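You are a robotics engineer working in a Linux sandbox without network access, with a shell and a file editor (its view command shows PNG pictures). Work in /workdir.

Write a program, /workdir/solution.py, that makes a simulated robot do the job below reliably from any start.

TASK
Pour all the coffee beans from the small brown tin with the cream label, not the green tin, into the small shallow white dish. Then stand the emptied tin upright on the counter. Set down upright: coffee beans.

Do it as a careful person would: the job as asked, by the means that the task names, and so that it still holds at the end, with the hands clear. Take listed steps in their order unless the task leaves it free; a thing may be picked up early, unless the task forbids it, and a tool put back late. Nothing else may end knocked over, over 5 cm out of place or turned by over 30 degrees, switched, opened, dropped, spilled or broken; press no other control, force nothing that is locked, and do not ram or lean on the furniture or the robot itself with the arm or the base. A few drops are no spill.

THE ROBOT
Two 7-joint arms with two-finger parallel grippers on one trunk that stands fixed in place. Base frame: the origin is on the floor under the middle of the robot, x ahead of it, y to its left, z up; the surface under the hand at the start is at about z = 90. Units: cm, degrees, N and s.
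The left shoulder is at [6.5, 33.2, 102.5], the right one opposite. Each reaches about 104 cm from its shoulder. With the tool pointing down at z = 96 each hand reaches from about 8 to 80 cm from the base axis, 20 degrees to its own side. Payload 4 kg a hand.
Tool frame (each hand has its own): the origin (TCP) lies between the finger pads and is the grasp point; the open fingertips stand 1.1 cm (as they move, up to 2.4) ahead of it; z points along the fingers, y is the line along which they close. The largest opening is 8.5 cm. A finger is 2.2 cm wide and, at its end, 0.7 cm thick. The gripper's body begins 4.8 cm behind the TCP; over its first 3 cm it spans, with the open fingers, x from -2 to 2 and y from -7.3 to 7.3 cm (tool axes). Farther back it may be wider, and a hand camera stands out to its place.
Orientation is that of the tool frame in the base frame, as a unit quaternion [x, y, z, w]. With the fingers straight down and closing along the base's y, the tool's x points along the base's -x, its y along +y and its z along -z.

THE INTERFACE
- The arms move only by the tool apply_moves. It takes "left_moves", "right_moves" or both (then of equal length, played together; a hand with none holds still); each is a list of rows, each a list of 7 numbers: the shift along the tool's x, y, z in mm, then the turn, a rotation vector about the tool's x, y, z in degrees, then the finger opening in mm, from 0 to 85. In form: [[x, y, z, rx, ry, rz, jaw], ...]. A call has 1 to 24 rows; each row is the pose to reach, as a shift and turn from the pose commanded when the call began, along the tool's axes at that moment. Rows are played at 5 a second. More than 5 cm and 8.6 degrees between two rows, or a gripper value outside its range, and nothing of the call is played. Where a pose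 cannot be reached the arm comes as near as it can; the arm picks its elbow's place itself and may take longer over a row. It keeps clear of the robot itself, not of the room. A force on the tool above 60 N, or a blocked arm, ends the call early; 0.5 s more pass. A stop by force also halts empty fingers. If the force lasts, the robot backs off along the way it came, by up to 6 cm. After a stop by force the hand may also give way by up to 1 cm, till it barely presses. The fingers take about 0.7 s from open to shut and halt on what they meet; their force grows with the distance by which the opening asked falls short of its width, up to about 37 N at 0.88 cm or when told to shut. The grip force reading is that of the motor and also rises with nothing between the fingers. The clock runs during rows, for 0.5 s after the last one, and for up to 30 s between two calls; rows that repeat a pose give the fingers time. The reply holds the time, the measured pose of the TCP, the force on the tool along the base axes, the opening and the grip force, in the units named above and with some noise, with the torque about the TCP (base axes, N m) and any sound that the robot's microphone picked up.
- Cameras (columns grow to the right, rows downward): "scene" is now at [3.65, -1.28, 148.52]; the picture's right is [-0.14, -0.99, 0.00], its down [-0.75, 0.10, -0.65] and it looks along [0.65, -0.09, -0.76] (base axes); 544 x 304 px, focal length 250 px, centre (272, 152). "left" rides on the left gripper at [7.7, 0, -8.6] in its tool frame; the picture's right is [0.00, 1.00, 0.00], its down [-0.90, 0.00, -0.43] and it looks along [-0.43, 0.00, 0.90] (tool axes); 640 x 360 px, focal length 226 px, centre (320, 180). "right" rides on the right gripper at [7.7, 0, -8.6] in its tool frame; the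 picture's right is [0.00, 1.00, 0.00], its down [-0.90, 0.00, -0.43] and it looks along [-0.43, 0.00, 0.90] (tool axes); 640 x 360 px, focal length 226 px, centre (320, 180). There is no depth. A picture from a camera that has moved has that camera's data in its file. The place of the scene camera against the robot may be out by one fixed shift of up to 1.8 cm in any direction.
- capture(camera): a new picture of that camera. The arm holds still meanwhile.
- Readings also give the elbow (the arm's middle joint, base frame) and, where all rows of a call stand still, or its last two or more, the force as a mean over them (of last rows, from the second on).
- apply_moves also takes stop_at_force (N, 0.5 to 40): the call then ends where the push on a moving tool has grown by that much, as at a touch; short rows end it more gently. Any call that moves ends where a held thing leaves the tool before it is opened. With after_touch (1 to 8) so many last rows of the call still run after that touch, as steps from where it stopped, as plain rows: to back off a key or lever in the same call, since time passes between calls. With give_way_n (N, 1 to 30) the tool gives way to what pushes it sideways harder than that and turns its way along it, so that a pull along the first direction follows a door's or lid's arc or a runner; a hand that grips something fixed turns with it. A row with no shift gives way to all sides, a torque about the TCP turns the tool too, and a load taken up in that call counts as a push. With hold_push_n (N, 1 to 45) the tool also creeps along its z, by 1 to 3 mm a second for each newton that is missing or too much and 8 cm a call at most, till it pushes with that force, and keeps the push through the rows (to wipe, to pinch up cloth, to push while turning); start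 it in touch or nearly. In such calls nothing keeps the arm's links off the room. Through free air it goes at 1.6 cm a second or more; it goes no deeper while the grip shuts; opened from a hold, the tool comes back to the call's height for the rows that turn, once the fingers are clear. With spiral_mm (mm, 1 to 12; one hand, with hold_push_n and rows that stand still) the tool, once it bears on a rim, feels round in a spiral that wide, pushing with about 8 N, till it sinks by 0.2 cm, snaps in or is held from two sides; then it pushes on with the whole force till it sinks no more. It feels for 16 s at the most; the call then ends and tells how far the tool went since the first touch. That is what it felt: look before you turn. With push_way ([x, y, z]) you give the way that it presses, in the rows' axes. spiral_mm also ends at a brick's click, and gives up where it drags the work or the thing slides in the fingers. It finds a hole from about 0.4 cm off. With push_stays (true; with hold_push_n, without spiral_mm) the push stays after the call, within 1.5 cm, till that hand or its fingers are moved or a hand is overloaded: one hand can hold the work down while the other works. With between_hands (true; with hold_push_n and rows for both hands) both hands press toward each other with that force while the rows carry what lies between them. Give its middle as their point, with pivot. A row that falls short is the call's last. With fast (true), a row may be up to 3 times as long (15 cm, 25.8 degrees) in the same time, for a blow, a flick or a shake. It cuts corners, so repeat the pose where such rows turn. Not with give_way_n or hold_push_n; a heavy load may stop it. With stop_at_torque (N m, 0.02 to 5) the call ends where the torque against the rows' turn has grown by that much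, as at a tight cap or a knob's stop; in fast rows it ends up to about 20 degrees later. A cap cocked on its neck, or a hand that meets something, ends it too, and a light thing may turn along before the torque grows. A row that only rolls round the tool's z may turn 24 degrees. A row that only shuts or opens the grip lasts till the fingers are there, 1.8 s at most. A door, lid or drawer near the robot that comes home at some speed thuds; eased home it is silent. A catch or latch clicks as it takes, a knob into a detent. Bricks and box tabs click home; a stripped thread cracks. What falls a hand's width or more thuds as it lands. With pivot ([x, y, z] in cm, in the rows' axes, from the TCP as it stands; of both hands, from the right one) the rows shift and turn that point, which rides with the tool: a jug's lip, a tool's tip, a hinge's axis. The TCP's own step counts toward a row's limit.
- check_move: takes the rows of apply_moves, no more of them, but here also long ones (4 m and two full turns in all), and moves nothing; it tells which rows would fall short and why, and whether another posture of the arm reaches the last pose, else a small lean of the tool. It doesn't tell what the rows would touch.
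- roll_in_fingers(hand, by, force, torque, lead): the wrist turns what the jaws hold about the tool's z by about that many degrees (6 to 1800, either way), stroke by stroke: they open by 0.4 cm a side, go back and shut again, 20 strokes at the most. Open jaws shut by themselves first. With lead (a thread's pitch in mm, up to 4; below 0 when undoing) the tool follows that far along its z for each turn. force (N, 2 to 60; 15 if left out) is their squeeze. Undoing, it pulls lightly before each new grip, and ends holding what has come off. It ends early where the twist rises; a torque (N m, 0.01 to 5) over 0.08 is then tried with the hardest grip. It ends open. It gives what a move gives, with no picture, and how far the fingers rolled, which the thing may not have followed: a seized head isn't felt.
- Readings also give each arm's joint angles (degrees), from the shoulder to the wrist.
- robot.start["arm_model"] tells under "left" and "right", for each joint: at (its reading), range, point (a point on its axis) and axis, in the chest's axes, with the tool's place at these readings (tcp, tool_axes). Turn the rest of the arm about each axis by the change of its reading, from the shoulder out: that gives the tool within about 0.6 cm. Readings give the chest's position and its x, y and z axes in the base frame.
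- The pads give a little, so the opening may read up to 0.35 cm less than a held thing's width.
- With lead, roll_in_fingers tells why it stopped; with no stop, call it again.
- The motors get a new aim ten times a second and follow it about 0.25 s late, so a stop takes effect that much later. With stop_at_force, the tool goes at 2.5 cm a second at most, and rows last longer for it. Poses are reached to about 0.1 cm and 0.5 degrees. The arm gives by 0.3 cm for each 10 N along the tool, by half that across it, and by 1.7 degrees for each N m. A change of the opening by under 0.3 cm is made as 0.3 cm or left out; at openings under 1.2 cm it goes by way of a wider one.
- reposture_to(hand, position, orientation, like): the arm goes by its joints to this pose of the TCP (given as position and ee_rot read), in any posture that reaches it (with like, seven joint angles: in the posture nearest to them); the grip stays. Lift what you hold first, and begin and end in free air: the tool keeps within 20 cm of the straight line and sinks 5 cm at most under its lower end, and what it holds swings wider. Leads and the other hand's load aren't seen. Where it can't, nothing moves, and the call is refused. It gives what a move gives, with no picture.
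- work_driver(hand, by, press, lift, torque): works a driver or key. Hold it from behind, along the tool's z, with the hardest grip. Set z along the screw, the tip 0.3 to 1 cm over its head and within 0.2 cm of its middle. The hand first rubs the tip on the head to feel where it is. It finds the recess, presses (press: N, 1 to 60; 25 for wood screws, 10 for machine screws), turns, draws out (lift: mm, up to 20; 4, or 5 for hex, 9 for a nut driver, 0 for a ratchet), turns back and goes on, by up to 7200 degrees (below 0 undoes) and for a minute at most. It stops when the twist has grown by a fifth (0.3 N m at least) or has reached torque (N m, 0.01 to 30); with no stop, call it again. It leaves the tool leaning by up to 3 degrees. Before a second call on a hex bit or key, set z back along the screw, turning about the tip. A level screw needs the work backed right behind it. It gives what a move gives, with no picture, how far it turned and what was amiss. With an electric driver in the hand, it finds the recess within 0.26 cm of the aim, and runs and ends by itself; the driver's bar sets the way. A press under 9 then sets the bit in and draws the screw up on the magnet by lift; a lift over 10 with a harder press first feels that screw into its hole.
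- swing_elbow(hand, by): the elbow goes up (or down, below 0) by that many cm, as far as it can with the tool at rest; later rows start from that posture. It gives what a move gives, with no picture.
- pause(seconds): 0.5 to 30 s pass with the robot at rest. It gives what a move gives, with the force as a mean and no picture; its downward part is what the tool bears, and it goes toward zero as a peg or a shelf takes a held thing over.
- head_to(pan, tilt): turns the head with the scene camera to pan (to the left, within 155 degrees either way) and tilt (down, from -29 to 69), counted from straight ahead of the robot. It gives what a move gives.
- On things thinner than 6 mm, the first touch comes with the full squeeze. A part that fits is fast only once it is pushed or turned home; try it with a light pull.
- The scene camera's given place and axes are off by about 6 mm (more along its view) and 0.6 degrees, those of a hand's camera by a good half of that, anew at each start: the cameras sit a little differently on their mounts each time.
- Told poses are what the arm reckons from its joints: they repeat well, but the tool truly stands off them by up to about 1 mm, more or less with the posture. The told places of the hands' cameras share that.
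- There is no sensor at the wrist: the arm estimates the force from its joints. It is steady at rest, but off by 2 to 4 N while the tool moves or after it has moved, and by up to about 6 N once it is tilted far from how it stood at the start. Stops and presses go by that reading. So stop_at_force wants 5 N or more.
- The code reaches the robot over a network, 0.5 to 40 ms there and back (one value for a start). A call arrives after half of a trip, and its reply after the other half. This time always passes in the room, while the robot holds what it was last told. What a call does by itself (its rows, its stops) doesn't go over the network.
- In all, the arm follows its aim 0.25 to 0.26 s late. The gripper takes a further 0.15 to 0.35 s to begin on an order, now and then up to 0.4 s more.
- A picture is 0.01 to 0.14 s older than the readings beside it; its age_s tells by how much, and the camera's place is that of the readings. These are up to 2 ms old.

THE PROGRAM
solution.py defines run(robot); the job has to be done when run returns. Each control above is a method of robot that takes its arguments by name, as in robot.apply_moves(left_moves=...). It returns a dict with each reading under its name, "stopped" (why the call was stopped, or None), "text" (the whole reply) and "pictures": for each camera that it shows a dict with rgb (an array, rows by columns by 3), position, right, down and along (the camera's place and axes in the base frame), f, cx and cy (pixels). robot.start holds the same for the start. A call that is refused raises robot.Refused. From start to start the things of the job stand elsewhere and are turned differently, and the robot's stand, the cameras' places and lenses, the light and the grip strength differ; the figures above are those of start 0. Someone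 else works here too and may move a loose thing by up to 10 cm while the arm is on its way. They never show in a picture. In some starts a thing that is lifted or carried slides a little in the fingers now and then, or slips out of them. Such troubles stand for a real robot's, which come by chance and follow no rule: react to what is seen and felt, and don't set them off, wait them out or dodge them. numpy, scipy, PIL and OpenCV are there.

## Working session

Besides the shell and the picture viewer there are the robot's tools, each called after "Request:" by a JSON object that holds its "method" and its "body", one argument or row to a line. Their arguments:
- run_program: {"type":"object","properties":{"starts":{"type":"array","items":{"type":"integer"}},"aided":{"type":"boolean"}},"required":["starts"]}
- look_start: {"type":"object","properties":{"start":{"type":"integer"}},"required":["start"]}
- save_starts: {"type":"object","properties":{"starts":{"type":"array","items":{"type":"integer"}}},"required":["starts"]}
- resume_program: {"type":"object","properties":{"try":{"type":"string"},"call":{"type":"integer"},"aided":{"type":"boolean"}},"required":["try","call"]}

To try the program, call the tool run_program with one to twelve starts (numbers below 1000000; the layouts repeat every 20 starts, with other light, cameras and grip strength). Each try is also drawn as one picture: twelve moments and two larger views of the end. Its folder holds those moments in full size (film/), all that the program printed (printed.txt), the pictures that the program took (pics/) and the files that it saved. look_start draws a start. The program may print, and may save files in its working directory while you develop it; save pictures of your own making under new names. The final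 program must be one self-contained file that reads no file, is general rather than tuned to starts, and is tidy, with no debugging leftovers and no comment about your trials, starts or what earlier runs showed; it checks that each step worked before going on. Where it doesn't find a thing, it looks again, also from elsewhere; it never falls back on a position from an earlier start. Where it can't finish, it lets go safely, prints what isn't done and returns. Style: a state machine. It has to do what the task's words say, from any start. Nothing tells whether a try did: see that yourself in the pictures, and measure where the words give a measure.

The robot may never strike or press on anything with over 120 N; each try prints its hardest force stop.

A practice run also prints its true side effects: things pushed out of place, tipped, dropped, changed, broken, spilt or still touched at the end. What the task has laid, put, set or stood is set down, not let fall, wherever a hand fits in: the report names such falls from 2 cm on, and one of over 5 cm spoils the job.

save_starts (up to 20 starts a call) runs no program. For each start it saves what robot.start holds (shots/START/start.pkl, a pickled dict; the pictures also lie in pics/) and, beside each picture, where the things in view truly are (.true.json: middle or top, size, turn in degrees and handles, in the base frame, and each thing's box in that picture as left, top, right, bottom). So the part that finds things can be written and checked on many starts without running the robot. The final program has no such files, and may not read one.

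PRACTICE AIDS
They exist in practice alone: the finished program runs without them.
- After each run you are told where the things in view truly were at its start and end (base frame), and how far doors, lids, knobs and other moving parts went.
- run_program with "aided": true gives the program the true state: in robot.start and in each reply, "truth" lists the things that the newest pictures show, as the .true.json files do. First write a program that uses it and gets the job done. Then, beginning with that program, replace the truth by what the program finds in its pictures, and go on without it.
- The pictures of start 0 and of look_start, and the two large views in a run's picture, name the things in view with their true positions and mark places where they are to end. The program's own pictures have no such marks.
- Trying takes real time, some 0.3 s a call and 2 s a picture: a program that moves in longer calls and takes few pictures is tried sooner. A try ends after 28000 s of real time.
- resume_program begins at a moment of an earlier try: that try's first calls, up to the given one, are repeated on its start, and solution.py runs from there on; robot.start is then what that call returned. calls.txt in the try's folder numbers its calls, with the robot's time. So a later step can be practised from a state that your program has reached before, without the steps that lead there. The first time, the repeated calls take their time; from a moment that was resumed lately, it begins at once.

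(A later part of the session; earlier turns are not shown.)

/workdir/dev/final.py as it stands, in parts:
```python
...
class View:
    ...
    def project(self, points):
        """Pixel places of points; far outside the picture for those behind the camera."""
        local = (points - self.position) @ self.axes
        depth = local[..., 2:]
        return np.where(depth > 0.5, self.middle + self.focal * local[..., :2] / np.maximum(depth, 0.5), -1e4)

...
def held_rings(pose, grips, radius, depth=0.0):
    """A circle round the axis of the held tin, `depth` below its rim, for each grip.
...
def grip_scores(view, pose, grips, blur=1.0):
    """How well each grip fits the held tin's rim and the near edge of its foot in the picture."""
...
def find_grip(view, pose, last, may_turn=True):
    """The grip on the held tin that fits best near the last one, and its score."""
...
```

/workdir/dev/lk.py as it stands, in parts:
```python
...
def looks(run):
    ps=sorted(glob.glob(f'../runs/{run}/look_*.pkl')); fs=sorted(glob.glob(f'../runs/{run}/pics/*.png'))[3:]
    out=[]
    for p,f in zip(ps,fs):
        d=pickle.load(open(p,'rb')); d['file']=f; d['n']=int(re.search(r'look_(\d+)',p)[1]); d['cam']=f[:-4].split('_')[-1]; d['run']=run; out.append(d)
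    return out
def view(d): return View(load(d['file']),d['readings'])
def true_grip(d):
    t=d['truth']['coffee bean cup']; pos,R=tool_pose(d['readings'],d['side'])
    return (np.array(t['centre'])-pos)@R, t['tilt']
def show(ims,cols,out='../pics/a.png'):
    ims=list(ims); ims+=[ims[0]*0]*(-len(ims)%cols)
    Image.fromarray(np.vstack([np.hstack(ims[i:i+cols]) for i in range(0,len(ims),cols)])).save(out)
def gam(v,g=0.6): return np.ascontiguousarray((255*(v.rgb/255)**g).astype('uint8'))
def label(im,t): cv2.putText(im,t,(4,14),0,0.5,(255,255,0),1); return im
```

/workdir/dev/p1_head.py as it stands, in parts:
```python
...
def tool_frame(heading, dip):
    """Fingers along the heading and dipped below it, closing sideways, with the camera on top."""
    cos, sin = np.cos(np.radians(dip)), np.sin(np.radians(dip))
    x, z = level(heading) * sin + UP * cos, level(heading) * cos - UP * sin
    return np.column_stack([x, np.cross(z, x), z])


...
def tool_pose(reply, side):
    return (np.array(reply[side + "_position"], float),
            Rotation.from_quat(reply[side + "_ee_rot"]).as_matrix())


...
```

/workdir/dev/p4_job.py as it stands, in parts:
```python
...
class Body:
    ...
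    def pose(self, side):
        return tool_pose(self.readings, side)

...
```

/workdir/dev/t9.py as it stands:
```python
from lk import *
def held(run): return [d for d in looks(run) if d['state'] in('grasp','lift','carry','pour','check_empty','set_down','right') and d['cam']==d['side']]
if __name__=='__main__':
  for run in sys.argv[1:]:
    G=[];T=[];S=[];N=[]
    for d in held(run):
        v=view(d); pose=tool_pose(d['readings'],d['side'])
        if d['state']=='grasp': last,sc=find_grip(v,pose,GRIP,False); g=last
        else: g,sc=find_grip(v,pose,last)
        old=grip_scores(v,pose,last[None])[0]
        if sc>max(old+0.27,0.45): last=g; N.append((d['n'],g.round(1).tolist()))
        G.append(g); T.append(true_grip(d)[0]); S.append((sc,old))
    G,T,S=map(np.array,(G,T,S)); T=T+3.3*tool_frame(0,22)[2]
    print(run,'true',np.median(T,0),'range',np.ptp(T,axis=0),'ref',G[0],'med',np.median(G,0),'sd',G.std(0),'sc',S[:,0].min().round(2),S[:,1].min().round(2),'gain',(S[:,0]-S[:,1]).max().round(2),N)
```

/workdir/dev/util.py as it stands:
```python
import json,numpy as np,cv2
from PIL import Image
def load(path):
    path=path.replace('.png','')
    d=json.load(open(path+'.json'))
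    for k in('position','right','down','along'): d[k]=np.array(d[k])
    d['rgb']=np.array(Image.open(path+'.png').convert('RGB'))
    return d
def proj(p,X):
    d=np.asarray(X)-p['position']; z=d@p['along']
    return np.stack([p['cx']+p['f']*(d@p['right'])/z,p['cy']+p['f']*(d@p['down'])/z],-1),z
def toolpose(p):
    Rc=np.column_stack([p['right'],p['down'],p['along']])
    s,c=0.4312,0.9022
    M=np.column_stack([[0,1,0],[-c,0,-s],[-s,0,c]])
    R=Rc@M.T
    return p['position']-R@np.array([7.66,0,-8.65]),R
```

```bash
cd /workdir/dev && cat sim2.py; echo ------; cat sim3.py; echo -----; cat ev.py; echo ----; cat lk.py; echo ----; cat v1.py; echo ----; cat t6.py; cat summ.sh; ls /workdir /workdir/runs 2>/dev/null
```

```text
from t9 import *
def tracked(side,q,P,R):
    """batched: q (N,7) robot convention, P (N,n,3), R (N,n,3,3)"""
    sg=SIDES[side]; signs=np.array([-sg,1,-sg,1,sg,1,sg]); signs=np.array([-sg,1,sg,1,sg,1,sg]); a=np.radians(q*signs); out=[];E=[]
    for k in range(P.shape[1]):
        for _ in range(2):
            F=np.tile(np.eye(3),(len(a),1,1)); p=np.tile(SHOULDER*[1,sg,1],(len(a),1)); ax=[];pt=[]
            for j,l in enumerate((0,UPPER_ARM,0,FOREARM,0,HAND,0)):
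                ax.append(F[:,:,2-j%2]); pt.append(p); F=F@turn(np.eye(3)[2-j%2],np.degrees(a[:,j])); p=p+l*F[:,:,2]
            ax=np.stack(ax,1);pt=np.stack(pt,1)
            J=np.concatenate([np.cross(ax,p[:,None]-pt)/100,ax],2).transpose(0,2,1)
            e=np.c_[(P[:,k]-p)/100,Rotation.from_matrix(R[:,k]@(F*[-1,-1,1]).transpose(0,2,1)).as_rotvec()]
            a=a+(J.transpose(0,2,1)@np.linalg.solve(J@J.transpose(0,2,1)+1e-4*np.eye(6),e[...,None]))[...,0]
        out.append(np.degrees(a)*signs); E.append(pt[:,3])
    return np.stack(out,1),np.stack(E,1)
if __name__=='__main__':
  np.set_printoptions(precision=0)
  tilts=np.linspace(0,130,27)
  for dish in [(42,19),(51,23),(58,6),(45,1),(52,-5),(47,-18),(45,-25)]:
    print('dish',dish)
    for side in SIDES:
      for wrist in(-1,1):
        pours=[(h,h+s) for s in(-75,-60,-45,45,60,75) for h in span(130,10)]
        ps=[pouring(GRIP,np.array(dish,float),p,tilts) for p in pours]; P=np.array([p[0] for p in ps]); R=np.array([p[1] for p in ps])
        q0=np.array([joint_angles(side,wrist,part(p,0))[0] for p in ps]); Q,E=tracked(side,q0,P,R); W=P-31*R[...,2]
        ok=(abs(Q[...,[0,2,4,6]]).max((1,2))<155)&(abs(Q[...,5]).max(1)<106)&(Q[...,3].max(1)<137)&(Q[...,3].min(1)>30)&(E[...,2].min(1)>120)&(W[...,0].min(1)>20)&(W[...,0].max(1)<66)
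        m=abs(Q[...,5]).min(1); o=[]
        for s in(-75,-60,-45,45,60,75):
            k=[i for i,p in enumerate(pours) if p[1]-p[0]==s and ok[i] and m[i]>24]
            if k: o.append(f"{s}:"+','.join(f"{pours[i][0]:.0f}({m[i]:.0f})" for i in (k if len(k)<4 else [k[0],k[int(np.argmax(m[k]))],k[-1]])))
        if o: print('   ',side,wrist,' | '.join(o))
------
from sim2 import *
np.set_printoptions(precision=1)
tilts=np.linspace(0,127,26)
for dip in(15,22,30):
  G=np.append(tool_frame(0,dip).T@[0.2,0,2.3],dip); print('DIP',dip)
  for dish in [(42,19),(51,23),(58,6),(45,1),(42,-5),(52,-5),(47,-18),(45,-25)]:
    o=[]
    for side in SIDES:
        pours=[(h,h+s) for s in(-90,-75,-60,60,75,90) for h in span(130,10)]
        ps=[pouring(G,np.array(dish,float),p,tilts) for p in pours]; P=np.array([p[0] for p in ps]); R=np.array([p[1] for p in ps])
        q0=np.array([joint_angles(side,-1,part(p,0))[0] for p in ps]); Q,E=tracked(side,q0,P,R); W=P-31*R[...,2]
        lo=np.array([-110,-30,-70,30,-155,-106,-155]); hi=np.array([85,75,70,137,155,-25,155])
        c=(((Q-Q.clip(lo,hi))/8)**2).sum(2).max(1)+np.maximum(21-W[...,0].min(1),0)**2+np.maximum(W[...,0].max(1)-66,0)**2
        lip=np.array([held_rings(part(p,20),G[None],3.5)[0][:,2].min()-90 for p in ps])
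        for s in(60,75,90):
            k=[i for i,p in enumerate(pours) if abs(p[1]-p[0])==s]; i=k[np.argmin(c[k])]
            o.append(f"{side[0]}{s}: {c[i]:4.1f} h{pours[i][0]:4.0f} n{(c[k]<1).sum():2d} lip{lip[i]:.1f}")
    print(dish,' | '.join(o))
-----
from t9 import *
def pile(v,dish):
    g=grid(span(5,.2),span(5,.2)); g=g[np.linalg.norm(g,axis=1)<5]
    P=np.column_stack([dish+g,np.full(len(g),COUNTER+1.0)])
    seen=v.sample(np.ones_like(v.open),P)>.99; dark=(v.sample(v.light,P)<-0.9)&seen
    return g[dark].mean(0),dark.sum()/seen.sum(),seen.mean()
for run in sys.argv[1:]:
    L=looks(run); log=open(f'../runs/{run}/log.txt').read()
    first={};mv={}
    for d in L:
        for n,t in d['truth'].items():
            if 'centre' in t and n not in('coffee bean cup','orange half'):
                first.setdefault(n,np.array(t['centre'])); mv[n]=np.linalg.norm(first[n]-t['centre'])
    H=held(run); E=[];T=[]
    for a,b in zip(H,H[1:]):
        t=true_grip(a)[0]+3.3*tool_frame(0,22)[2]; E.append(b['grip'][:3]-t); T.append(t)
    E=np.array(E); T=np.array(T)
    q=np.array([[int(x) for x in m.split()] for m in re.findall(r'(?:app|swi) .* q \[(.*?)\]',log)]); e=[int(x) for x in re.findall(r' e (\d+)',log)]
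    c=[d for d in L if d['state']=='check_empty' and d['tilt']==60][-1]; dish=np.array(c['truth']['butter dish']['centre'][:2])
    hd,way=map(float,re.findall(r'plan .*\[(.*?)\]\n',log)[-1].split()); sgn=np.sign(hd-way)
    B=np.array([level(way)[:2],level(way+90*sgn)[:2]])
    p,share,seen=pile(view(c),dish); tm=max(d['truth']['coffee bean cup']['tilt'] for d in H)
    print(run[4:],c['side'][0],f'skew{hd-way:.0f}','moved',{n:round(x,1) for n,x in mv.items() if x>0.15},'griperr',abs(E).max(0),'x',T[:,0].min().round(1),T[:,0].max().round(1),'q',abs(q).max(0)[[0,3,4,5,6]],'e',min(e),'disherr',B@(c['dish']-dish),'pile',B@p,round(share,2),round(seen,2),'tilt',tm,H[-1]['truth']['coffee bean cup']['tilt'])
----
import glob,json,sys,pickle,time,re
from util import *
exec(open('final.py').read())
np.set_printoptions(precision=2,suppress=True,linewidth=200)
def looks(run):
    ps=sorted(glob.glob(f'../runs/{run}/look_*.pkl')); fs=sorted(glob.glob(f'../runs/{run}/pics/*.png'))[3:]
    out=[]
    for p,f in zip(ps,fs):
        d=pickle.load(open(p,'rb')); d['file']=f; d['n']=int(re.search(r'look_(\d+)',p)[1]); d['cam']=f[:-4].split('_')[-1]; d['run']=run; out.append(d)
    return out
def view(d): return View(load(d['file']),d['readings'])
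def true_grip(d):
    t=d['truth']['coffee bean cup']; pos,R=tool_pose(d['readings'],d['side'])
    return (np.array(t['centre'])-pos)@R, t['tilt']
def show(ims,cols,out='../pics/a.png'):
    ims=list(ims); ims+=[ims[0]*0]*(-len(ims)%cols)
    Image.fromarray(np.vstack([np.hstack(ims[i:i+cols]) for i in range(0,len(ims),cols)])).save(out)
def gam(v,g=0.6): return np.ascontiguousarray((255*(v.rgb/255)**g).astype('uint8'))
def label(im,t): cv2.putText(im,t,(4,14),0,0.5,(255,255,0),1); return im
----
from lk import *
ims=[]
for run in sys.argv[1:]:
    L=looks(run)
    a=[d for d in L if d['state']=='pour' and d['tilt']==60][-1]; b=[d for d in L if d['state']=='pour' and d['tilt']==130][-1]
    c=[d for d in L if d['state']=='check_empty' and d['tilt']==60][-1]
    for d in(a,b,c,L[-1]): ims.append(label(cv2.resize(gam(view(d)),(512,288),interpolation=cv2.INTER_AREA),f"{run} {d['n']} {d['state']} {d['tilt']}"))
show(ims,4)
----
from t2 import *
np.set_printoptions(precision=1,suppress=True,linewidth=200)
ims=[]
for s in range(12):
    room=Room()
    for v in survey(s)+start(s): room.add(v)
    tin,dish=tr(s,'coffee bean cup'),tr(s,'butter dish')
    room.settle(tin,dish); t=time.time(); print(s,tin,dish,'front',room.front)
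    ims.append(cv2.applyColorMap((np.sqrt(room.height/36)*255).astype('uint8'),cv2.COLORMAP_JET)[::-1,::-1,::-1])
    for side in SIDES:
        P=Planner(room,side); c,_,st,pour=ranked(P.jobs(tin,dish))[0]
        path=pouring(GRIP,dish,pour,np.array([90,105,115,130.])); 
        lip=[ (held_rings(part(path,i),GRIP[None],3.5)[0][:,2].min()-90) for i in range(4)]
        print('   ',side,round(c,1),*st,np.array(pour),'lip',np.array(lip),'rest',P.resting_place(GRIP,st[-1])[-1],round(time.time()-t,1))
Image.fromarray(np.vstack([np.hstack(ims[i:i+3]) for i in range(0,12,3)])).resize((1530,960),0).save('../pics/a.png')
for r in "$@"; do echo "## $r"; grep -E "plan |costs|bias|REFUSED|check:|swi |stopped" ../runs/$r/log.txt | cut -c1-170; done
/workdir:
dev
pics
runs
shots
solution.py
start0
summ.py

/workdir/runs:
002_start0
003_start0
004_start0
005_start0
006_start0
007_start0
007_start1
007_start10
007_start11
007_start2
007_start3
007_start4
007_start5
007_start6
007_start7
007_start8
007_start9
008_start0
008_start2
009_start1
009_start2
009_start3
009_start4
009_start5
009_start6
010_start10
010_start11
010_start12
010_start13
010_start7
010_start8
010_start9
```

Request:
{"method": "run_program", "body": {
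  "starts": [14,15,16,17,18,19],
  "aided": true
}}

```text
start 14: the program ran to its end; ended at 145 s after 74 calls; force stops 0; side effects: none; picture: runs/011_start14/film.png
truly, at the start (base frame, cm): coffee bean cup middle [70.0, 0.7, 93.5], turned -84.0 degrees; butter dish middle [45.1, -24.6, 91.2], turned 102.0 degrees; main counter top [72.5, 45.0, 90.0], turned 180.0 degrees; ground coffee tin middle [70.0, -9.0, 94.0], turned -90.0 degrees; orange half middle [69.5, 16.5, 91.7], turned 180.0 degrees; teaspoon middle [67.0, -22.0, 90.4], turned -176.0 degrees; orange half middle [77.6, 18.8, 91.7], turned 180.0 degrees; coffee mill crank middle [89.0, -6.5, 111.1], turned to 0.0 degrees (shut 0.0, open 360.0)
truly, at the end (base frame, cm): coffee bean cup middle [57.7, -17.2, 93.5], turned -158.0 degrees; butter dish middle [45.1, -24.6, 91.2], turned 102.0 degrees; main counter top [72.5, 45.0, 90.0], turned 180.0 degrees; ground coffee tin middle [70.0, -9.0, 94.0], turned -90.0 degrees; teaspoon middle [67.0, -22.0, 90.4], turned -176.0 degrees; coffee filter basket middle [82.8, -28.0, 112.7], turned -90.0 degrees; coffee carafe middle [80.6, -28.0, 100.0], turned 180.0 degrees; tea drawer middle [65.3, -13.9, 74.5], slid to 0.0 (shut 0.0, open 42.1); coffee mill crank middle [89.0, -6.5, 111.1], turned to 0.0 degrees (shut 0.0, open 360.0); orange half middle [69.5, 16.5, 91.7], turned 180.0 degrees; grounds cup middle [88.5, 0.0, 94.6], turned -90.0 degrees; coffee mill middle [90.0, 0.0, 105.2], turned -90.0 degrees; coffee maker shower arm middle [86.1, -30.9, 120.3], turned to 0.0 degrees (shut 0.0, open 80.0); coffee maker middle [84.0, -35.0, 104.5], turned -90.0 degrees; orange half middle [77.6, 18.8, 91.7], turned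 180.0 degrees; coffee maker switch middle [74.2, -44.0, 92.0], turned to -8.0 degrees (shut -8.0, open 8.0)
truly, parts that move: coffee mill crank turns from 0 (shut) to 360 (open) degrees: 0 at the start, 0 to 0 on the way, 0 at the end; tea drawer slides from 0 (shut) to 421 (open) mm: 0 at the start, 0 to 0 on the way, 0 at the end; coffee maker shower arm turns from 0 (shut) to 80 (open) degrees: 0 at the start, 0 to 0 on the way, 0 at the end; coffee maker switch turns from -8 (shut) to 8 (open) degrees: -8 at the start, -8 to -8 on the way, -8 at the end
The beans are in the dish and the tin stands on the counter.
surve inspe plan get_r reach grasp lift carry set_d let_g verif plan get_r reach grasp lift carry pour check set_d let_g verif

start 15: the program ran to its end; ended at 139 s after 75 calls; force stops 0; side effects: none; picture: runs/011_start15/film.png
truly, at the start (base frame, cm): coffee bean cup middle [64.9, 33.4, 93.5], turned 116.0 degrees; butter dish middle [53.4, 8.2, 91.2], turned -171.0 degrees; main counter top [72.5, 50.0, 90.0], turned -180.0 degrees; ground coffee tin middle [70.0, -4.0, 94.0], turned -90.0 degrees; teaspoon middle [67.0, -17.0, 90.4], turned -176.0 degrees
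truly, at the end (base frame, cm): coffee bean cup middle [54.4, 25.4, 93.5], turned 27.0 degrees; butter dish middle [53.4, 8.2, 91.2], turned -171.0 degrees; main counter top [72.5, 50.0, 90.0], turned -180.0 degrees; orange half middle [69.5, 21.5, 91.7], turned -180.0 degrees; orange half middle [77.6, 23.8, 91.7], turned -180.0 degrees; juice glass middle [85.0, 39.0, 95.4], turned 180.0 degrees; citrus press middle [85.5, 39.0, 100.2], turned -90.0 degrees; orange half middle [85.5, 20.5, 91.7], turned -180.0 degrees; ground coffee tin middle [70.0, -4.0, 94.0], turned -90.0 degrees; coffee mug middle [68.1, -51.2, 94.8], turned -140.0 degrees; junk drawer middle [64.8, 55.0, 74.3], slid to 0.0 (shut 0.0, open 42.1)
truly, parts that move: waffle iron switch turns from -8 (shut) to 8 (open) degrees: -8 at the start, -8 to -8 on the way, -8 at the end; citrus press lever turns from 0 (shut) to 100 (open) degrees: 100 at the start, 100 to 100 on the way, 100 at the end; waffle iron lid turns from 0 (shut) to 100 (open) degrees: -0 at the start, -0 to -0 on the way, -0 at the end; junk drawer slides from 0 (shut) to 421 (open) mm: 0 at the start, 0 to 0 on the way, 0 at the end; tea drawer slides from 0 (shut) to 421 (open) mm: 0 at the start, 0 to 0 on the way, 0 at the end; coffee mill crank turns from 0 (shut) to 360 (open) degrees: 0 at the start, 0 to 0 on the way, 0 at the end
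The beans are in the dish and the tin stands on the counter.
surve inspe plan get_r reach grasp lift carry set_d let_g verif plan get_r reach grasp lift carry pour check set_d let_g verif

start 16: the program ran to its end; ended at 100 s after 55 calls; force stops 0; side effects: none; picture: runs/011_start16/film.png
truly, at the start (base frame, cm): coffee bean cup middle [53.3, 14.3, 93.5], turned -136.0 degrees; butter dish middle [48.1, -17.8, 91.2], turned -29.0 degrees; main counter top [72.5, 45.0, 90.0], turned -180.0 degrees; orange half middle [69.5, 16.5, 91.7], turned -180.0 degrees; teaspoon middle [67.0, -22.0, 90.4], turned -176.0 degrees; ground coffee tin middle [70.0, -9.0, 94.0], turned -90.0 degrees
truly, at the end (base frame, cm): coffee bean cup middle [58.6, -7.7, 93.5], turned -132.0 degrees; butter dish middle [48.1, -17.8, 91.2], turned -29.0 degrees; main counter top [72.5, 45.0, 90.0], turned -180.0 degrees; ground coffee tin middle [70.0, -9.0, 94.0], turned -90.0 degrees; orange half middle [69.5, 16.5, 91.7], turned -180.0 degrees; teaspoon middle [67.0, -22.0, 90.4], turned -176.0 degrees; orange half middle [77.6, 18.8, 91.7], turned -180.0 degrees; coffee mill crank middle [89.0, -6.5, 111.1], turned to 0.0 degrees (shut 0.0, open 360.0); grounds cup middle [88.5, 0.0, 94.6], turned -90.0 degrees; coffee mill middle [90.0, 0.0, 105.2], turned -90.0 degrees; tea drawer middle [65.3, -13.9, 74.5], slid to 0.0 (shut 0.0, open 42.1); coffee filter basket middle [82.8, -28.0, 112.7], turned -90.0 degrees; coffee carafe middle [80.6, -28.0, 100.0], turned -180.0 degrees; coffee mug middle [68.1, -56.2, 94.8], turned -140.0 degrees; coffee maker shower arm middle [86.1, -30.8, 120.3], turned to 0.0 degrees (shut 0.0, open 80.0)
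truly, parts that move: junk drawer slides from 0 (shut) to 421 (open) mm: 0 at the start, 0 to 0 on the way, 0 at the end; waffle iron switch turns from -8 (shut) to 8 (open) degrees: -8 at the start, -8 to -8 on the way, -8 at the end; tea drawer slides from 0 (shut) to 421 (open) mm: 0 at the start, 0 to 0 on the way, 0 at the end; coffee mill crank turns from 0 (shut) to 360 (open) degrees: 0 at the start, 0 to 0 on the way, 0 at the end; coffee maker switch turns from -8 (shut) to 8 (open) degrees: -8 at the start, -8 to -8 on the way, -8 at the end; coffee maker shower arm turns from 0 (shut) to 80 (open) degrees: 0 at the start, 0 to 0 on the way, 0 at the end
The beans are in the dish and the tin stands on the counter.
surve inspe plan get_r reach grasp lift carry pour check set_d let_g verif

start 17: the program ran to its end; ended at 334 s after 102 calls; force stops 0; side effects: none; picture: runs/011_start17/film.png
truly, at the start (base frame, cm): coffee bean cup middle [69.3, 0.9, 93.5], turned 24.0 degrees; butter dish middle [44.4, 15.1, 91.2], turned 117.0 degrees; main counter top [67.5, 45.0, 90.0], turned 180.0 degrees; ground coffee tin middle [65.0, -9.0, 94.0], turned -90.0 degrees; teaspoon middle [62.0, -22.0, 90.4], turned -176.0 degrees; orange half middle [64.5, 16.5, 91.7], turned 180.0 degrees
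truly, at the end (base frame, cm): coffee bean cup middle [69.3, 0.9, 93.5], turned 24.0 degrees; butter dish middle [44.4, 15.1, 91.2], turned 117.0 degrees; main counter top [67.5, 45.0, 90.0], turned 180.0 degrees; ground coffee tin middle [65.0, -9.0, 94.0], turned -90.0 degrees; orange half middle [64.5, 16.5, 91.7], turned 180.0 degrees; coffee mill crank middle [84.0, -6.5, 111.1], turned to 0.0 degrees (shut 0.0, open 360.0); orange half middle [72.6, 18.8, 91.7], turned 180.0 degrees; coffee mill middle [85.0, 0.0, 105.2], turned -90.0 degrees; grounds cup middle [83.5, 0.0, 94.6], turned -90.0 degrees; orange half middle [80.5, 15.5, 91.7], turned 180.0 degrees; teaspoon middle [62.0, -22.0, 90.4], turned -176.0 degrees; coffee filter basket middle [77.8, -28.0, 112.7], turned -90.0 degrees; coffee carafe middle [75.6, -28.0, 100.0], turned 180.0 degrees; juice glass middle [80.0, 34.0, 95.4], turned 180.0 degrees; shelf stable milk carton middle [94.0, -15.0, 100.1], turned -90.0 degrees; citrus press middle [80.5, 34.0, 100.2], turned -90.0 degrees
truly, parts that move: coffee maker shower arm turns from 0 (shut) to 80 (open) degrees: 0 at the start, 0 to 0 on the way, 0 at the end; tea drawer slides from 0 (shut) to 421 (open) mm: 0 at the start, 0 to 0 on the way, 0 at the end; waffle iron switch turns from -8 (shut) to 8 (open) degrees: -8 at the start, -8 to -8 on the way, -8 at the end; coffee mill crank turns from 0 (shut) to 360 (open) degrees: 0 at the start, 0 to 0 on the way, 0 at the end; coffee maker switch turns from -8 (shut) to 8 (open) degrees: -8 at the start, -8 to -8 on the way, -8 at the end; citrus press lever turns from 0 (shut) to 100 (open) degrees: 100 at the start, 100 to 100 on the way, 100 at the end
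Not done: a step kept failing.
surve inspe plan get_r reach withd surve inspe plan get_r reach withd surve inspe plan get_r reach withd surve inspe plan get_r reach withd surve inspe plan get_r reach withd surve inspe plan get_r reach withd fail

start 18: the program ran to its end; ended at 103 s after 52 calls; force stops 0; side effects: none; picture: runs/011_start18/film.png
truly, at the start (base frame, cm): coffee bean cup middle [71.6, 23.2, 93.5], turned -122.0 degrees; butter dish middle [52.2, 4.3, 91.2], turned 44.0 degrees; main counter top [77.5, 40.0, 90.0], turned 180.0 degrees
truly, at the end (base frame, cm): coffee bean cup middle [57.8, 17.4, 93.5], turned -142.0 degrees; butter dish middle [52.2, 4.3, 91.2], turned 44.0 degrees; main counter top [77.5, 40.0, 90.0], turned 180.0 degrees; orange half middle [74.5, 11.5, 91.7], turned 180.0 degrees; orange half middle [82.6, 13.8, 91.7], turned 180.0 degrees; juice glass middle [90.0, 29.0, 95.4], turned 180.0 degrees; citrus press middle [90.5, 29.0, 100.2], turned -90.0 degrees; orange half middle [90.5, 10.5, 91.7], turned 180.0 degrees; junk drawer middle [69.8, 45.0, 74.3], slid to 0.0 (shut 0.0, open 42.1)
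truly, parts that move: citrus press lever turns from 0 (shut) to 100 (open) degrees: 100 at the start, 100 to 100 on the way, 100 at the end; waffle iron switch turns from -8 (shut) to 8 (open) degrees: -8 at the start, -8 to -8 on the way, -8 at the end; waffle iron lid turns from 0 (shut) to 100 (open) degrees: -0 at the start, -0 to -0 on the way, -0 at the end; junk drawer slides from 0 (shut) to 421 (open) mm: 0 at the start, 0 to 0 on the way, 0 at the end; coffee mill crank turns from 0 (shut) to 360 (open) degrees: 0 at the start, 0 to 0 on the way, 0 at the end; tea drawer slides from 0 (shut) to 421 (open) mm: 0 at the start, 0 to 0 on the way, 0 at the end
The beans are in the dish and the tin stands on the counter.
surve inspe plan get_r reach grasp lift carry pour check set_d let_g verif

start 19: the program ran to its end; ended at 107 s after 54 calls; force stops 0; side effects: none; picture: runs/011_start19/film.png
truly, at the start (base frame, cm): coffee bean cup middle [73.0, 2.6, 93.5], turned -113.0 degrees; butter dish middle [54.6, -5.0, 91.2], turned 81.0 degrees; main counter top [72.5, 45.0, 90.0], turned -180.0 degrees; teaspoon middle [67.0, -22.0, 90.4], turned -176.0 degrees; ground coffee tin middle [70.0, -9.0, 94.0], turned -90.0 degrees; orange half middle [69.5, 16.5, 91.7], turned -180.0 degrees; coffee filter basket middle [82.8, -28.0, 112.7], turned -90.0 degrees
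truly, at the end (base frame, cm): coffee bean cup middle [56.1, 11.4, 93.5], turned 163.0 degrees; butter dish middle [54.6, -5.0, 91.2], turned 81.0 degrees; main counter top [72.5, 45.0, 90.0], turned -180.0 degrees; orange half middle [69.5, 16.5, 91.7], turned -180.0 degrees; orange half middle [77.6, 18.8, 91.7], turned -180.0 degrees; ground coffee tin middle [70.0, -9.0, 94.0], turned -90.0 degrees; orange half middle [85.5, 15.5, 91.7], turned -180.0 degrees; juice glass middle [85.0, 34.0, 95.4], turned 180.0 degrees; citrus press middle [85.5, 34.0, 100.2], turned -90.0 degrees; grounds cup middle [88.5, 0.0, 94.6], turned -90.0 degrees; coffee mill middle [90.0, 0.0, 105.2], turned -90.0 degrees; coffee mill crank middle [89.0, -6.5, 111.1], turned to 0.0 degrees (shut 0.0, open 360.0); coffee mug middle [68.1, -56.2, 94.8], turned -140.0 degrees; citrus press lever middle [95.2, 34.0, 122.5], turned to 100.0 degrees (shut 0.0, open 100.0)
truly, parts that move: coffee mill crank turns from 0 (shut) to 360 (open) degrees: 0 at the start, 0 to 0 on the way, 0 at the end; tea drawer slides from 0 (shut) to 421 (open) mm: 0 at the start, 0 to 0 on the way, 0 at the end; junk drawer slides from 0 (shut) to 421 (open) mm: 0 at the start, 0 to 0 on the way, 0 at the end; citrus press lever turns from 0 (shut) to 100 (open) degrees: 100 at the start, 100 to 100 on the way, 100 at the end
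The beans are in the dish and the tin stands on the counter.
surve inspe plan get_r reach grasp lift carry pour check set_d let_g verif
```

```bash
cd /workdir/runs && head -42 011_start17/log.txt | cut -c1-250; echo; echo '#### 14'; grep -n -A28 "== grasp" 011_start14/log.txt | head -44| cut -c1-200; cd ../dev; python3 ev.py 011_start14 011_start15 011_start16 011_start18 011_start19
```

```text
== survey
  #1 rep r 8.5 [41.0, -24.02, 121.0] F [ 2 -2  0] w 8.5 q [ 18 -21  -1 105   7  56 -11] e 142 
  #2 rep l 17.4 [41.0, 24.01, 121.03] F [0 0 1] w 8.5 q [ 19 -21   0 105   7  56 -11] e 142 
  #3 look left coff [69.3, 0.9, 93.5] t0 butt [44.4, 15.1, 91.2] t0
  #4 look right coff [69.3, 0.9, 93.5] t0 butt [44.4, 15.1, 91.2] t0
      find_tin [69.89  1.1 ] 0.96
      find_tin [69.88  1.55] 0.96
      find_dish [44.38 15.5 ] 1.0
      find_dish [44.53 15.25] 1.0
== inspect
  #5 rep r 24.3 [36.01, -55.97, 122.03] F [0 0 1] w 8.5 q [-60   7   6  77 -36 101  96] e 144 
  #6 rep l 27.1 [59.94, 1.03, 110.99] F [0 0 0] w 8.5 q [ 32  22  -1  74   6  54 -10] e 141 
  #7 look left coff [69.3, 0.9, 93.5] t0 butt [44.4, 15.1, 91.2] t0
      find_dish [54.9 12.7] 0.05
      find_tin [69.38  1.49] 0.98
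== plan
   costs 11.2r 11.2r 11.3r 11.3r 11.6l 12.3r
== get_ready
  #8 rep l 34.3 [36.0, 55.98, 122.04] F [1 0 0] w 8.5 q [-60   7   6  77 -36 101  96] e 144 
  #9 rep r 43.6 [62.27, 4.07, 107.94] F [-1  1 -1] w 8.5 q [  57   41   -2   77 -104  -71   66] e 134 
   plan right [ 69.38   1.49 -20.  ] [62.09  6.06 29.71] [54.8  10.64 80.  ] [ 80. 155.]
== reach
  #11 look right coff [69.3, 0.9, 93.5] t0 butt [44.4, 15.1, 91.2] t0
      find_dish [30.38  1.5 ] 0.0
      find_tin [69.45  0.59] 0.99
  #12 app r 48.9 [62.3, 3.2, 96.95] F [ 0  0 -1] w 8.5 q [ 58  49   1  85 -99 -66  51] e 130 
  #13 look right coff [69.3, 0.9, 93.5] t0 butt [44.4, 15.1, 91.2] t0
      find_dish [30.38  1.5 ] 0.0
      find_tin [69.9   0.24] 0.88
  #14 app r 53.0 [69.68, 0.29, 93.92] F [-2 -2 -2] w 8.5 q [ 51  54   3  80 -94 -59  51] e 127 
  #15 look right coff [69.3, 0.9, 93.5] t0 butt [44.4, 15.1, 91.2] t0
      find_dish [30.38  1.5 ] 0.0
      find_tin [ 55.9  -13.76] 0.0
== withdraw
  #16 app r 54.9 [62.95, 2.78, 96.94] F [ 1 -1  0] w 8.5 q [ 57  49   0  85 -98 -65  51] e 130 
  #17 app r 56.6 [62.99, 2.68, 107.97] F [-1 -1  0] w 8.5 q [  55   40   -2   79 -103  -69   66] e 135 
== survey
  #18 rep r 64.4 [45.95, -35.97, 122.04] F [ 1 -1  1] w 8.5 q [-22  -7   2  92 -27  73  52] e 144 
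  #19 rep l 67.3 [45.98, 36.0, 122.01] F [0 0 2] w 8.5 q [-24  -7   0  91 -27  73  52] e 144 
  #20 look left coff [69.3, 0.9, 93.5] t0 butt [44.4, 15.1, 91.2] t0
  #21 look right coff [69.3, 0.9, 93.5] t0 butt [44.4, 15.1, 91.2] t0
      find_tin [69.84  0.86] 0.92

#### 14
34:== grasp
35-  #16 app r 60.2 [70.62, -0.14, 93.96] F [0 1 1] w 6.67 q [  50   66   -2   50 -109  -82   66] e 119 
36-  #17 look right coff [70.1, 0.3, 93.5] t0 butt [45.1, -24.6, 91.2] t0
37-      find_grip [ 3.67  0.   -2.57 22.  ] 0.6
38-   grip [ 2.76 -0.   -0.75 22.  ] bias [ 0.8  0.  -0.8  0. ]
39-== lift
40-  #18 app r 61.8 [70.63, -0.09, 97.45] F [-3 -2 -1] w 6.67 q [  49   64   -2   49 -109  -83   68] e 121 
41-  #19 look right coff [70.1, 0.3, 97.0] t0 butt [45.1, -24.6, 91.2] t0
42-      find_grip [ 3.7   0.   -2.51 20.88] 0.61
43-      find_dish [ 55.25 -14.41] 0.02
44-   plan right [ 70.89  -0.32 -40.07] [ 58.42  -2.24 -56.97] [ 55.95 -19.16 -80.  ] [ -80. -155.]
45-== carry
46-  #21 app r 64.0 [64.37, -1.04, 97.44] F [ 0  0 -2] w 6.76 q [  53   63   -2   51 -112  -92   63] e 122 
47-  #22 look right coff [63.8, -0.5, 94.9] t2 butt [45.1, -24.6, 91.2] t0
48-      find_grip [ 1.56 -0.01 -1.54 21.62] 0.73
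49-      find_dish [ 44.73 -25.57] 0.26
50-== set_down
51-  #23 app r 66.0 [61.42, -1.01, 99.35] F [ 0 -2  0] w 6.76 q [  54   59   -3   56 -113  -94   61] e 124 
52-  #24 look right coff [60.9, -0.5, 96.8] t2 butt [45.1, -24.6, 91.2] t0
53-      find_grip [ 1.51 -0.02 -1.54 21.62] 0.81
54-      find_dish [ 44.95 -25.54] 0.92
55-  #25 app r 67.5 [61.4, -1.1, 97.29] F [-2  2  0] w 6.76 q [  54   61   -4   57 -113  -93   59] e 123 
56-  #26 app r 70.3 [61.39, -1.05, 96.12] F [0 1 0] w 6.76 q [  55   62   -2   57 -114  -92   58] e 122 stopped in row 11 (right hand): the force on the tool changed by as much as was asked; the stopp
57-== let_go
58-  #27 app r 72.0 [61.39, -1.05, 96.12] F [0 1 0] w 8.49 q [  55   62   -2   57 -114  -92   58] e 122 
59-  #28 app r 73.8 [56.38, 4.55, 98.99] F [ 0  0 -1] w 8.49 q [  61   63   -3   48 -116 -101   62] e 122 
60-  #29 app r 75.3 [56.45, 4.55, 108.1] F [-2 -1  1] w 8.49 q [  61   58   -3   41 -113 -106   73] e 125 
61-== verify
62-  #30 look right coff [60.8, -0.5, 93.5] t0 butt [45.1, -24.6, 91.2] t0
--
82:== grasp
83-  #38 app r 91.9 [61.68, -0.66, 94.0] F [-1  2  1] w 6.67 q [ 53  42   4 112 -63 -51  24] e 134 
84-  #39 look right coff [61.1, -0.6, 93.5] t0 butt [45.1, -24.6, 91.2] t0
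85-      find_grip [ 3.56 -0.09 -2.37 22.  ] 0.54
86-   grip [ 2.77 -0.   -0.62 22.  ] bias [ 0.79 -0.09 -0.8   0.  ]
87-== lift
88-  #40 app r 93.5 [61.68, -0.62, 97.51] F [-1  2 -1] w 6.67 q [ 53  37   4 111 -67 -48  30] e 136 
89-  #41 look right coff [61.1, -0.6, 97.0] t0 butt [45.1, -24.6, 91.2] t0
90-      find_grip [ 2.76  0.03 -1.79 28.  ] 0.68
91-      find_dish [ 58.9  -19.09] 0.04
92-   plan right [62.14 -0.64 -0.07] [ 59.04  -9.9  -39.83] [ 55.95 -19.16 -80.  ] [ -80. -155.]
93-== carry
94-  #43 app r 96.5 [58.62, -9.61, 97.59] F [-1  1 -2] w 6.67 q [  57   46    6   91 -111  -74   46] e 132 
95-  #44 look right coff [58.2, -9.2, 97.1] t0 butt [45.1, -24.6, 91.2] t0
start14 r skew75 moved {} griperr [2.35 0.16 0.98] x 0.4 3.9 q [ 83 132 132 106 127] e 119 disherr [ 0.99 -0.19] pile [ 1.31 -0.2 ] 0.34 1.0 tilt 130 1
start15 l skew60 moved {} griperr [2.04 0.17 1.69] x 0.5 2.5 q [ 88 133 112  79 149] e 130 disherr [-0.08  0.2 ] pile [2.38 0.46] 0.31 1.0 tilt 129 0
start16 l skew75 moved {} griperr [0.64 0.07 1.04] x 2.7 3.1 q [ 89 122 113  79 101] e 124 disherr [0.04 0.06] pile [0.81 0.73] 0.49 0.89 tilt 131 1
start18 l skew60 moved {} griperr [0.13 0.08 0.06] x 2.5 2.8 q [ 95 133  84  58 141] e 118 disherr [-0.05 -0.2 ] pile [ 1.1  -0.39] 0.54 1.0 tilt 130 0
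start19 l skew60 moved {} griperr [0.46 0.17 0.41] x 1.8 2.7 q [ 48 131  55  92 158] e 108 disherr [0.26 0.08] pile [1.83 0.13] 0.5 1.0 tilt 133 10
```

```bash
cd /workdir/dev && cat > v2.py <<'E'
from lk import *
ims=[]
for a in sys.argv[1:]:
    run,ns=a.split(':'); L={d['n']:d for d in looks(run)}
    for n in ns.split(','):
        d=L[int(n)]; ims.append(label(gam(view(d)),f"{run} {d['n']} {d['state']} {d['tilt']}"))
show(ims,3 if len(ims)>4 else 2)
E
python3 v2.py 011_start17:13,15 011_start14:15,17,22,39
```

```text
(no output)
```

View /workdir/pics/a.png

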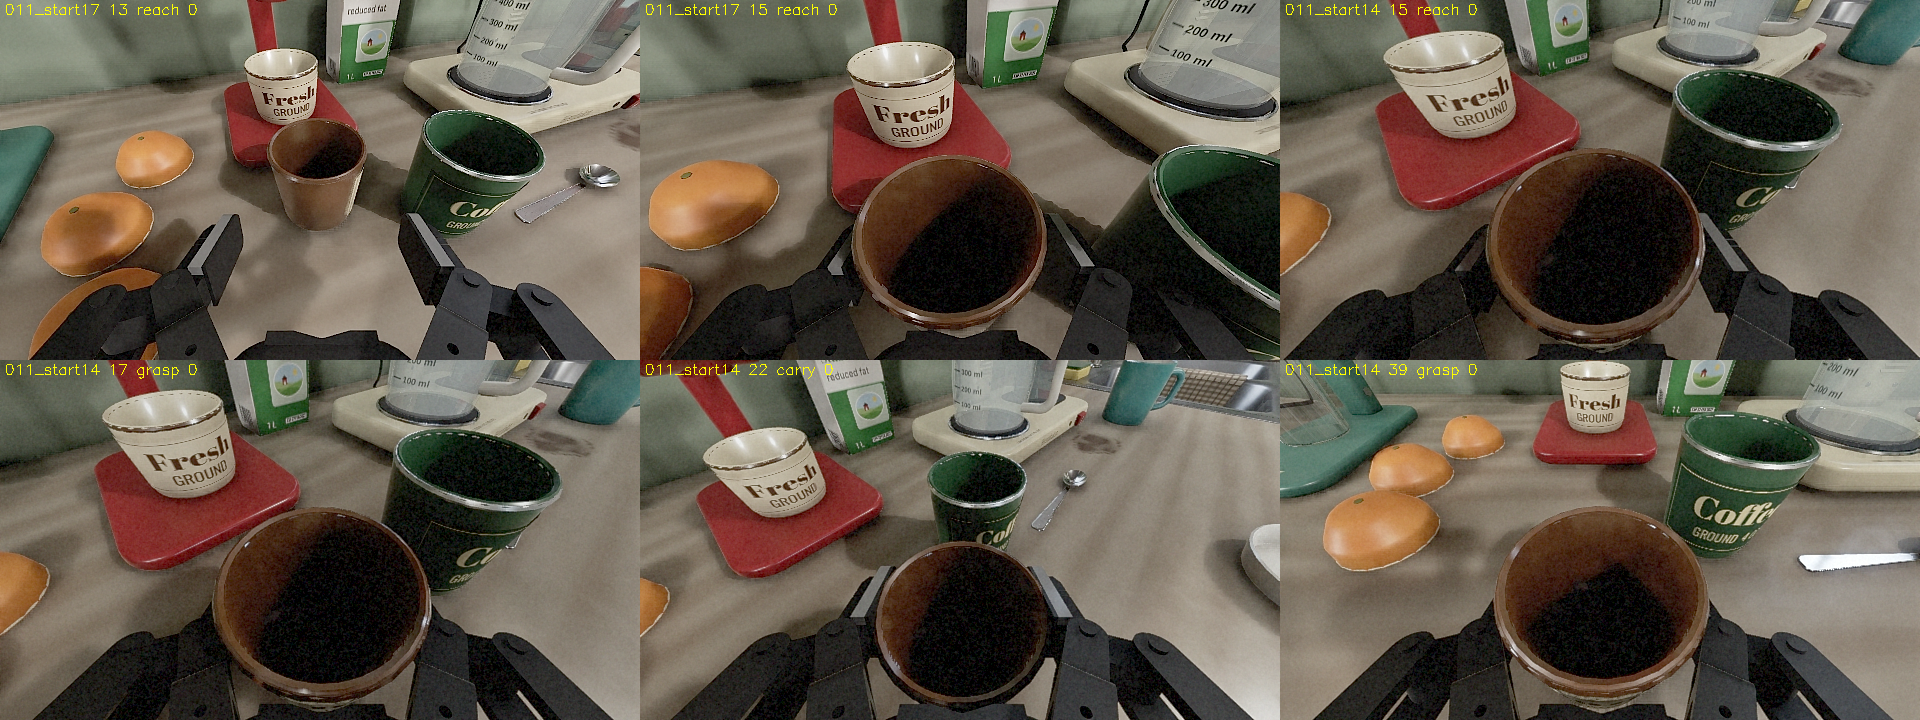

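```bash
cd /workdir/dev && cat t9.py; cat > v3.py <<'E'
from lk import *
ims=[]
for a in sys.argv[1:]:
    run,ns=a.split(':'); L={d['n']:d for d in looks(run)}
    for n in ns.split(','):
        d=L[int(n)]; v=view(d); im=cv2.resize(gam(v),None,fx=2,fy=2,interpolation=cv2.INTER_CUBIC); pose=tool_pose(d['readings'],d['side'])
        t=np.append(true_grip(d)[0]+3.3*tool_frame(0,22)[2],22)
        g,s=find_grip(v,pose,t,False)
        print(a,n,'true',t,'fit',g,s,'true score',grip_scores(v,pose,t[None]),'cam',(v.position-pose[0])@pose[1],v.focal)
        for G,c in((t,(0,255,0)),(g,(0,255,255))):
            for r,dep in((3.3,0),(3.0,6.8)):
                for p in v.project(held_rings(pose,G[None],r,dep)[0]): cv2.circle(im,tuple(int(x) for x in 2*p),1,c,-1)
        ims.append(label(np.ascontiguousarray(im[200:,340:940]),f"{run} {d['n']}"))
show(ims,3)
E
python3 v3.py 011_start14:17,22,39 011_start15:17,19,22
```

```text
from lk import *
def held(run): return [d for d in looks(run) if d['state'] in('grasp','lift','carry','pour','check_empty','set_down','right') and d['cam']==d['side']]
if __name__=='__main__':
  for run in sys.argv[1:]:
    G=[];T=[];S=[];N=[]
    for d in held(run):
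        v=view(d); pose=tool_pose(d['readings'],d['side'])
        if d['state']=='grasp': last,sc=find_grip(v,pose,GRIP,False); g=last
        else: g,sc=find_grip(v,pose,last)
        old=grip_scores(v,pose,last[None])[0]
        if sc>max(old+0.27,0.45): last=g; N.append((d['n'],g.round(1).tolist()))
        G.append(g); T.append(true_grip(d)[0]); S.append((sc,old))
    G,T,S=map(np.array,(G,T,S)); T=T+3.3*tool_frame(0,22)[2]
    print(run,'true',np.median(T,0),'range',np.ptp(T,axis=0),'ref',G[0],'med',np.median(G,0),'sd',G.std(0),'sc',S[:,0].min().round(2),S[:,1].min().round(2),'gain',(S[:,0]-S[:,1]).max().round(2),N)
011_start14:17,22,39 17 true [ 2.38 -0.   -1.69 22.  ] fit [ 3.03  0.1  -1.64 22.  ] 0.5412537455558777 true score [0.13] cam [ 7.72 -0.05 -8.68] 225.5
011_start14:17,22,39 22 true [ 0.41  0.07 -1.02 22.  ] fit [ 1.56  0.01 -1.59 22.  ] 0.7267736792564392 true score [0.34] cam [ 7.74 -0.06 -8.65] 225.5
011_start14:17,22,39 39 true [ 2.38 -0.06 -1.59 22.  ] fit [ 3.58 -0.09 -2.37 22.  ] 0.53985995054245 true score [0.37] cam [ 7.76 -0.09 -8.63] 225.5Traceback (most recent call last):
  File "/workdir/dev/v3.py", line 6, in <module>
    d=L[int(n)]; v=view(d); im=cv2.resize(gam(v),None,fx=2,fy=2,interpolation=cv2.INTER_CUBIC); pose=tool_pose(d['readings'],d['side'])
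      ~^^^^^^^^
KeyError: 17
```

View /workdir/pics/a.png

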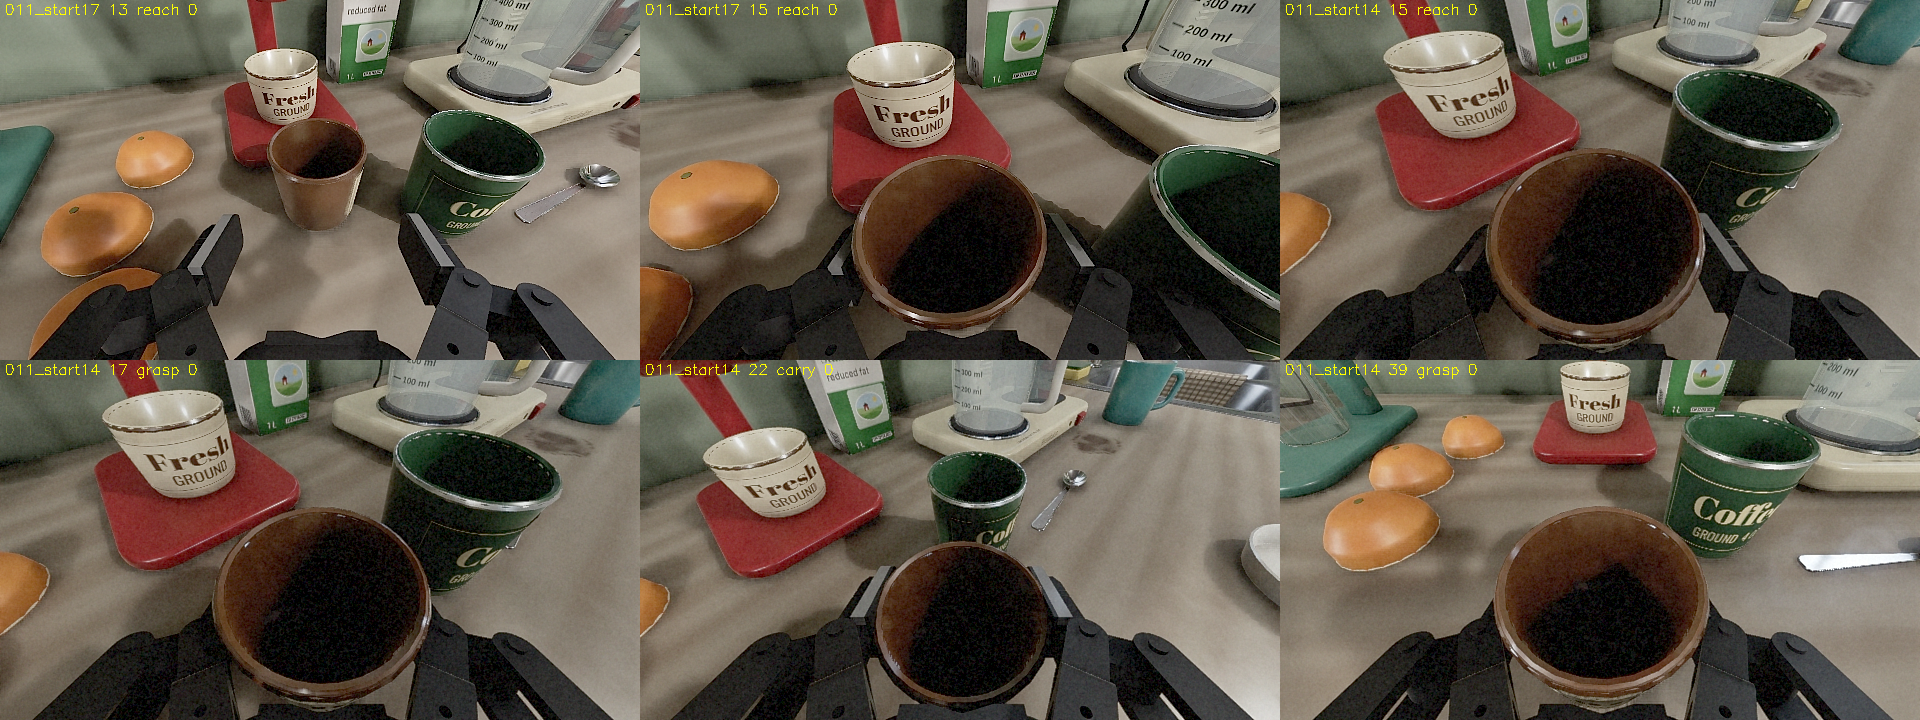

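```bash
cd /workdir/dev && grep -E "look left|find_grip|grip|==" ../runs/011_start15/log.txt | sed -n 10,42p | cut -c1-120; python3 v3.py 011_start14:17,22,39 011_start15:16,18,21
```

```text
  #14 look left coff [64.9, 33.3, 93.5] t0 butt [53.4, 8.2, 91.2] t0
== grasp
  #16 look left coff [65.0, 33.4, 93.5] t0 butt [53.4, 8.2, 91.2] t0
      find_grip [ 2.78  0.11 -1.21 22.  ] 0.6
   grip [ 2.64  0.   -0.95 22.  ] bias [ 0.15  0.11 -0.26  0.  ]
== lift
  #18 look left coff [64.9, 33.4, 97.1] t0 butt [53.4, 8.2, 91.2] t0
      find_grip [ 2.37 -0.08 -0.89 26.5 ] 0.67
== carry
  #21 look left coff [57.0, 26.6, 95.0] t4 butt [53.4, 8.2, 91.2] t0
      find_grip [ 0.86 -0.03 -0.29 20.5 ] 0.66
== set_down
  #23 look left coff [57.0, 26.5, 97.1] t3 butt [53.4, 8.2, 91.2] t0
      find_grip [ 0.86 -0.01 -0.24 20.5 ] 0.65
== let_go
== verify
  #29 look left coff [57.0, 26.6, 93.5] t0 butt [53.4, 8.2, 91.2] t0
== plan
== get_ready
== reach
  #32 look left coff [57.0, 26.6, 93.5] t0 butt [53.4, 8.2, 91.2] t0
  #34 look left coff [57.0, 26.6, 93.5] t0 butt [53.4, 8.2, 91.2] t0
  #36 look left coff [57.0, 26.6, 93.5] t0 butt [53.4, 8.2, 91.2] t0
== grasp
  #38 look left coff [57.1, 26.6, 93.5] t0 butt [53.4, 8.2, 91.2] t0
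      find_grip [ 2.63 -0.02 -1.17 22.  ] 0.63
   grip [ 2.58  0.   -1.12 22.  ] bias [ 0.05 -0.02 -0.06  0.  ]
== lift
  #40 look left coff [57.0, 26.6, 97.1] t0 butt [53.4, 8.2, 91.2] t0
      find_grip [ 2.39  0.11 -0.91 26.  ] 0.67
== carry
  #43 look left coff [59.5, 21.0, 97.0] t0 butt [53.4, 8.2, 91.2] t0
      find_grip [ 2.2   0.11 -0.8  33.  ] 0.6
011_start14:17,22,39 17 true [ 2.38 -0.   -1.69 22.  ] fit [ 3.03  0.1  -1.64 22.  ] 0.5412537455558777 true score [0.13] cam [ 7.72 -0.05 -8.68] 225.5
011_start14:17,22,39 22 true [ 0.41  0.07 -1.02 22.  ] fit [ 1.56  0.01 -1.59 22.  ] 0.7267736792564392 true score [0.34] cam [ 7.74 -0.06 -8.65] 225.5
011_start14:17,22,39 39 true [ 2.38 -0.06 -1.59 22.  ] fit [ 3.58 -0.09 -2.37 22.  ] 0.53985995054245 true score [0.37] cam [ 7.76 -0.09 -8.63] 225.5
011_start15:16,18,21 16 true [ 2.42 -0.01 -1.49 22.  ] fit [ 1.98  0.11 -0.18 22.  ] 0.5907522439956665 true score [0.3] cam [ 7.7   0.04 -8.56] 225.5
011_start15:16,18,21 18 true [ 2.45  0.09 -1.53 22.  ] fit [ 1.99  0.12 -0.19 22.  ] 0.5948292016983032 true score [0.33] cam [ 7.72  0.07 -8.57] 225.5
011_start15:16,18,21 21 true [ 0.51 -0.15 -0.94 22.  ] fit [ 0.85 -0.03 -0.27 22.  ] 0.638157308101654 true score [0.18] cam [ 7.72  0.06 -8.56] 225.5
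```

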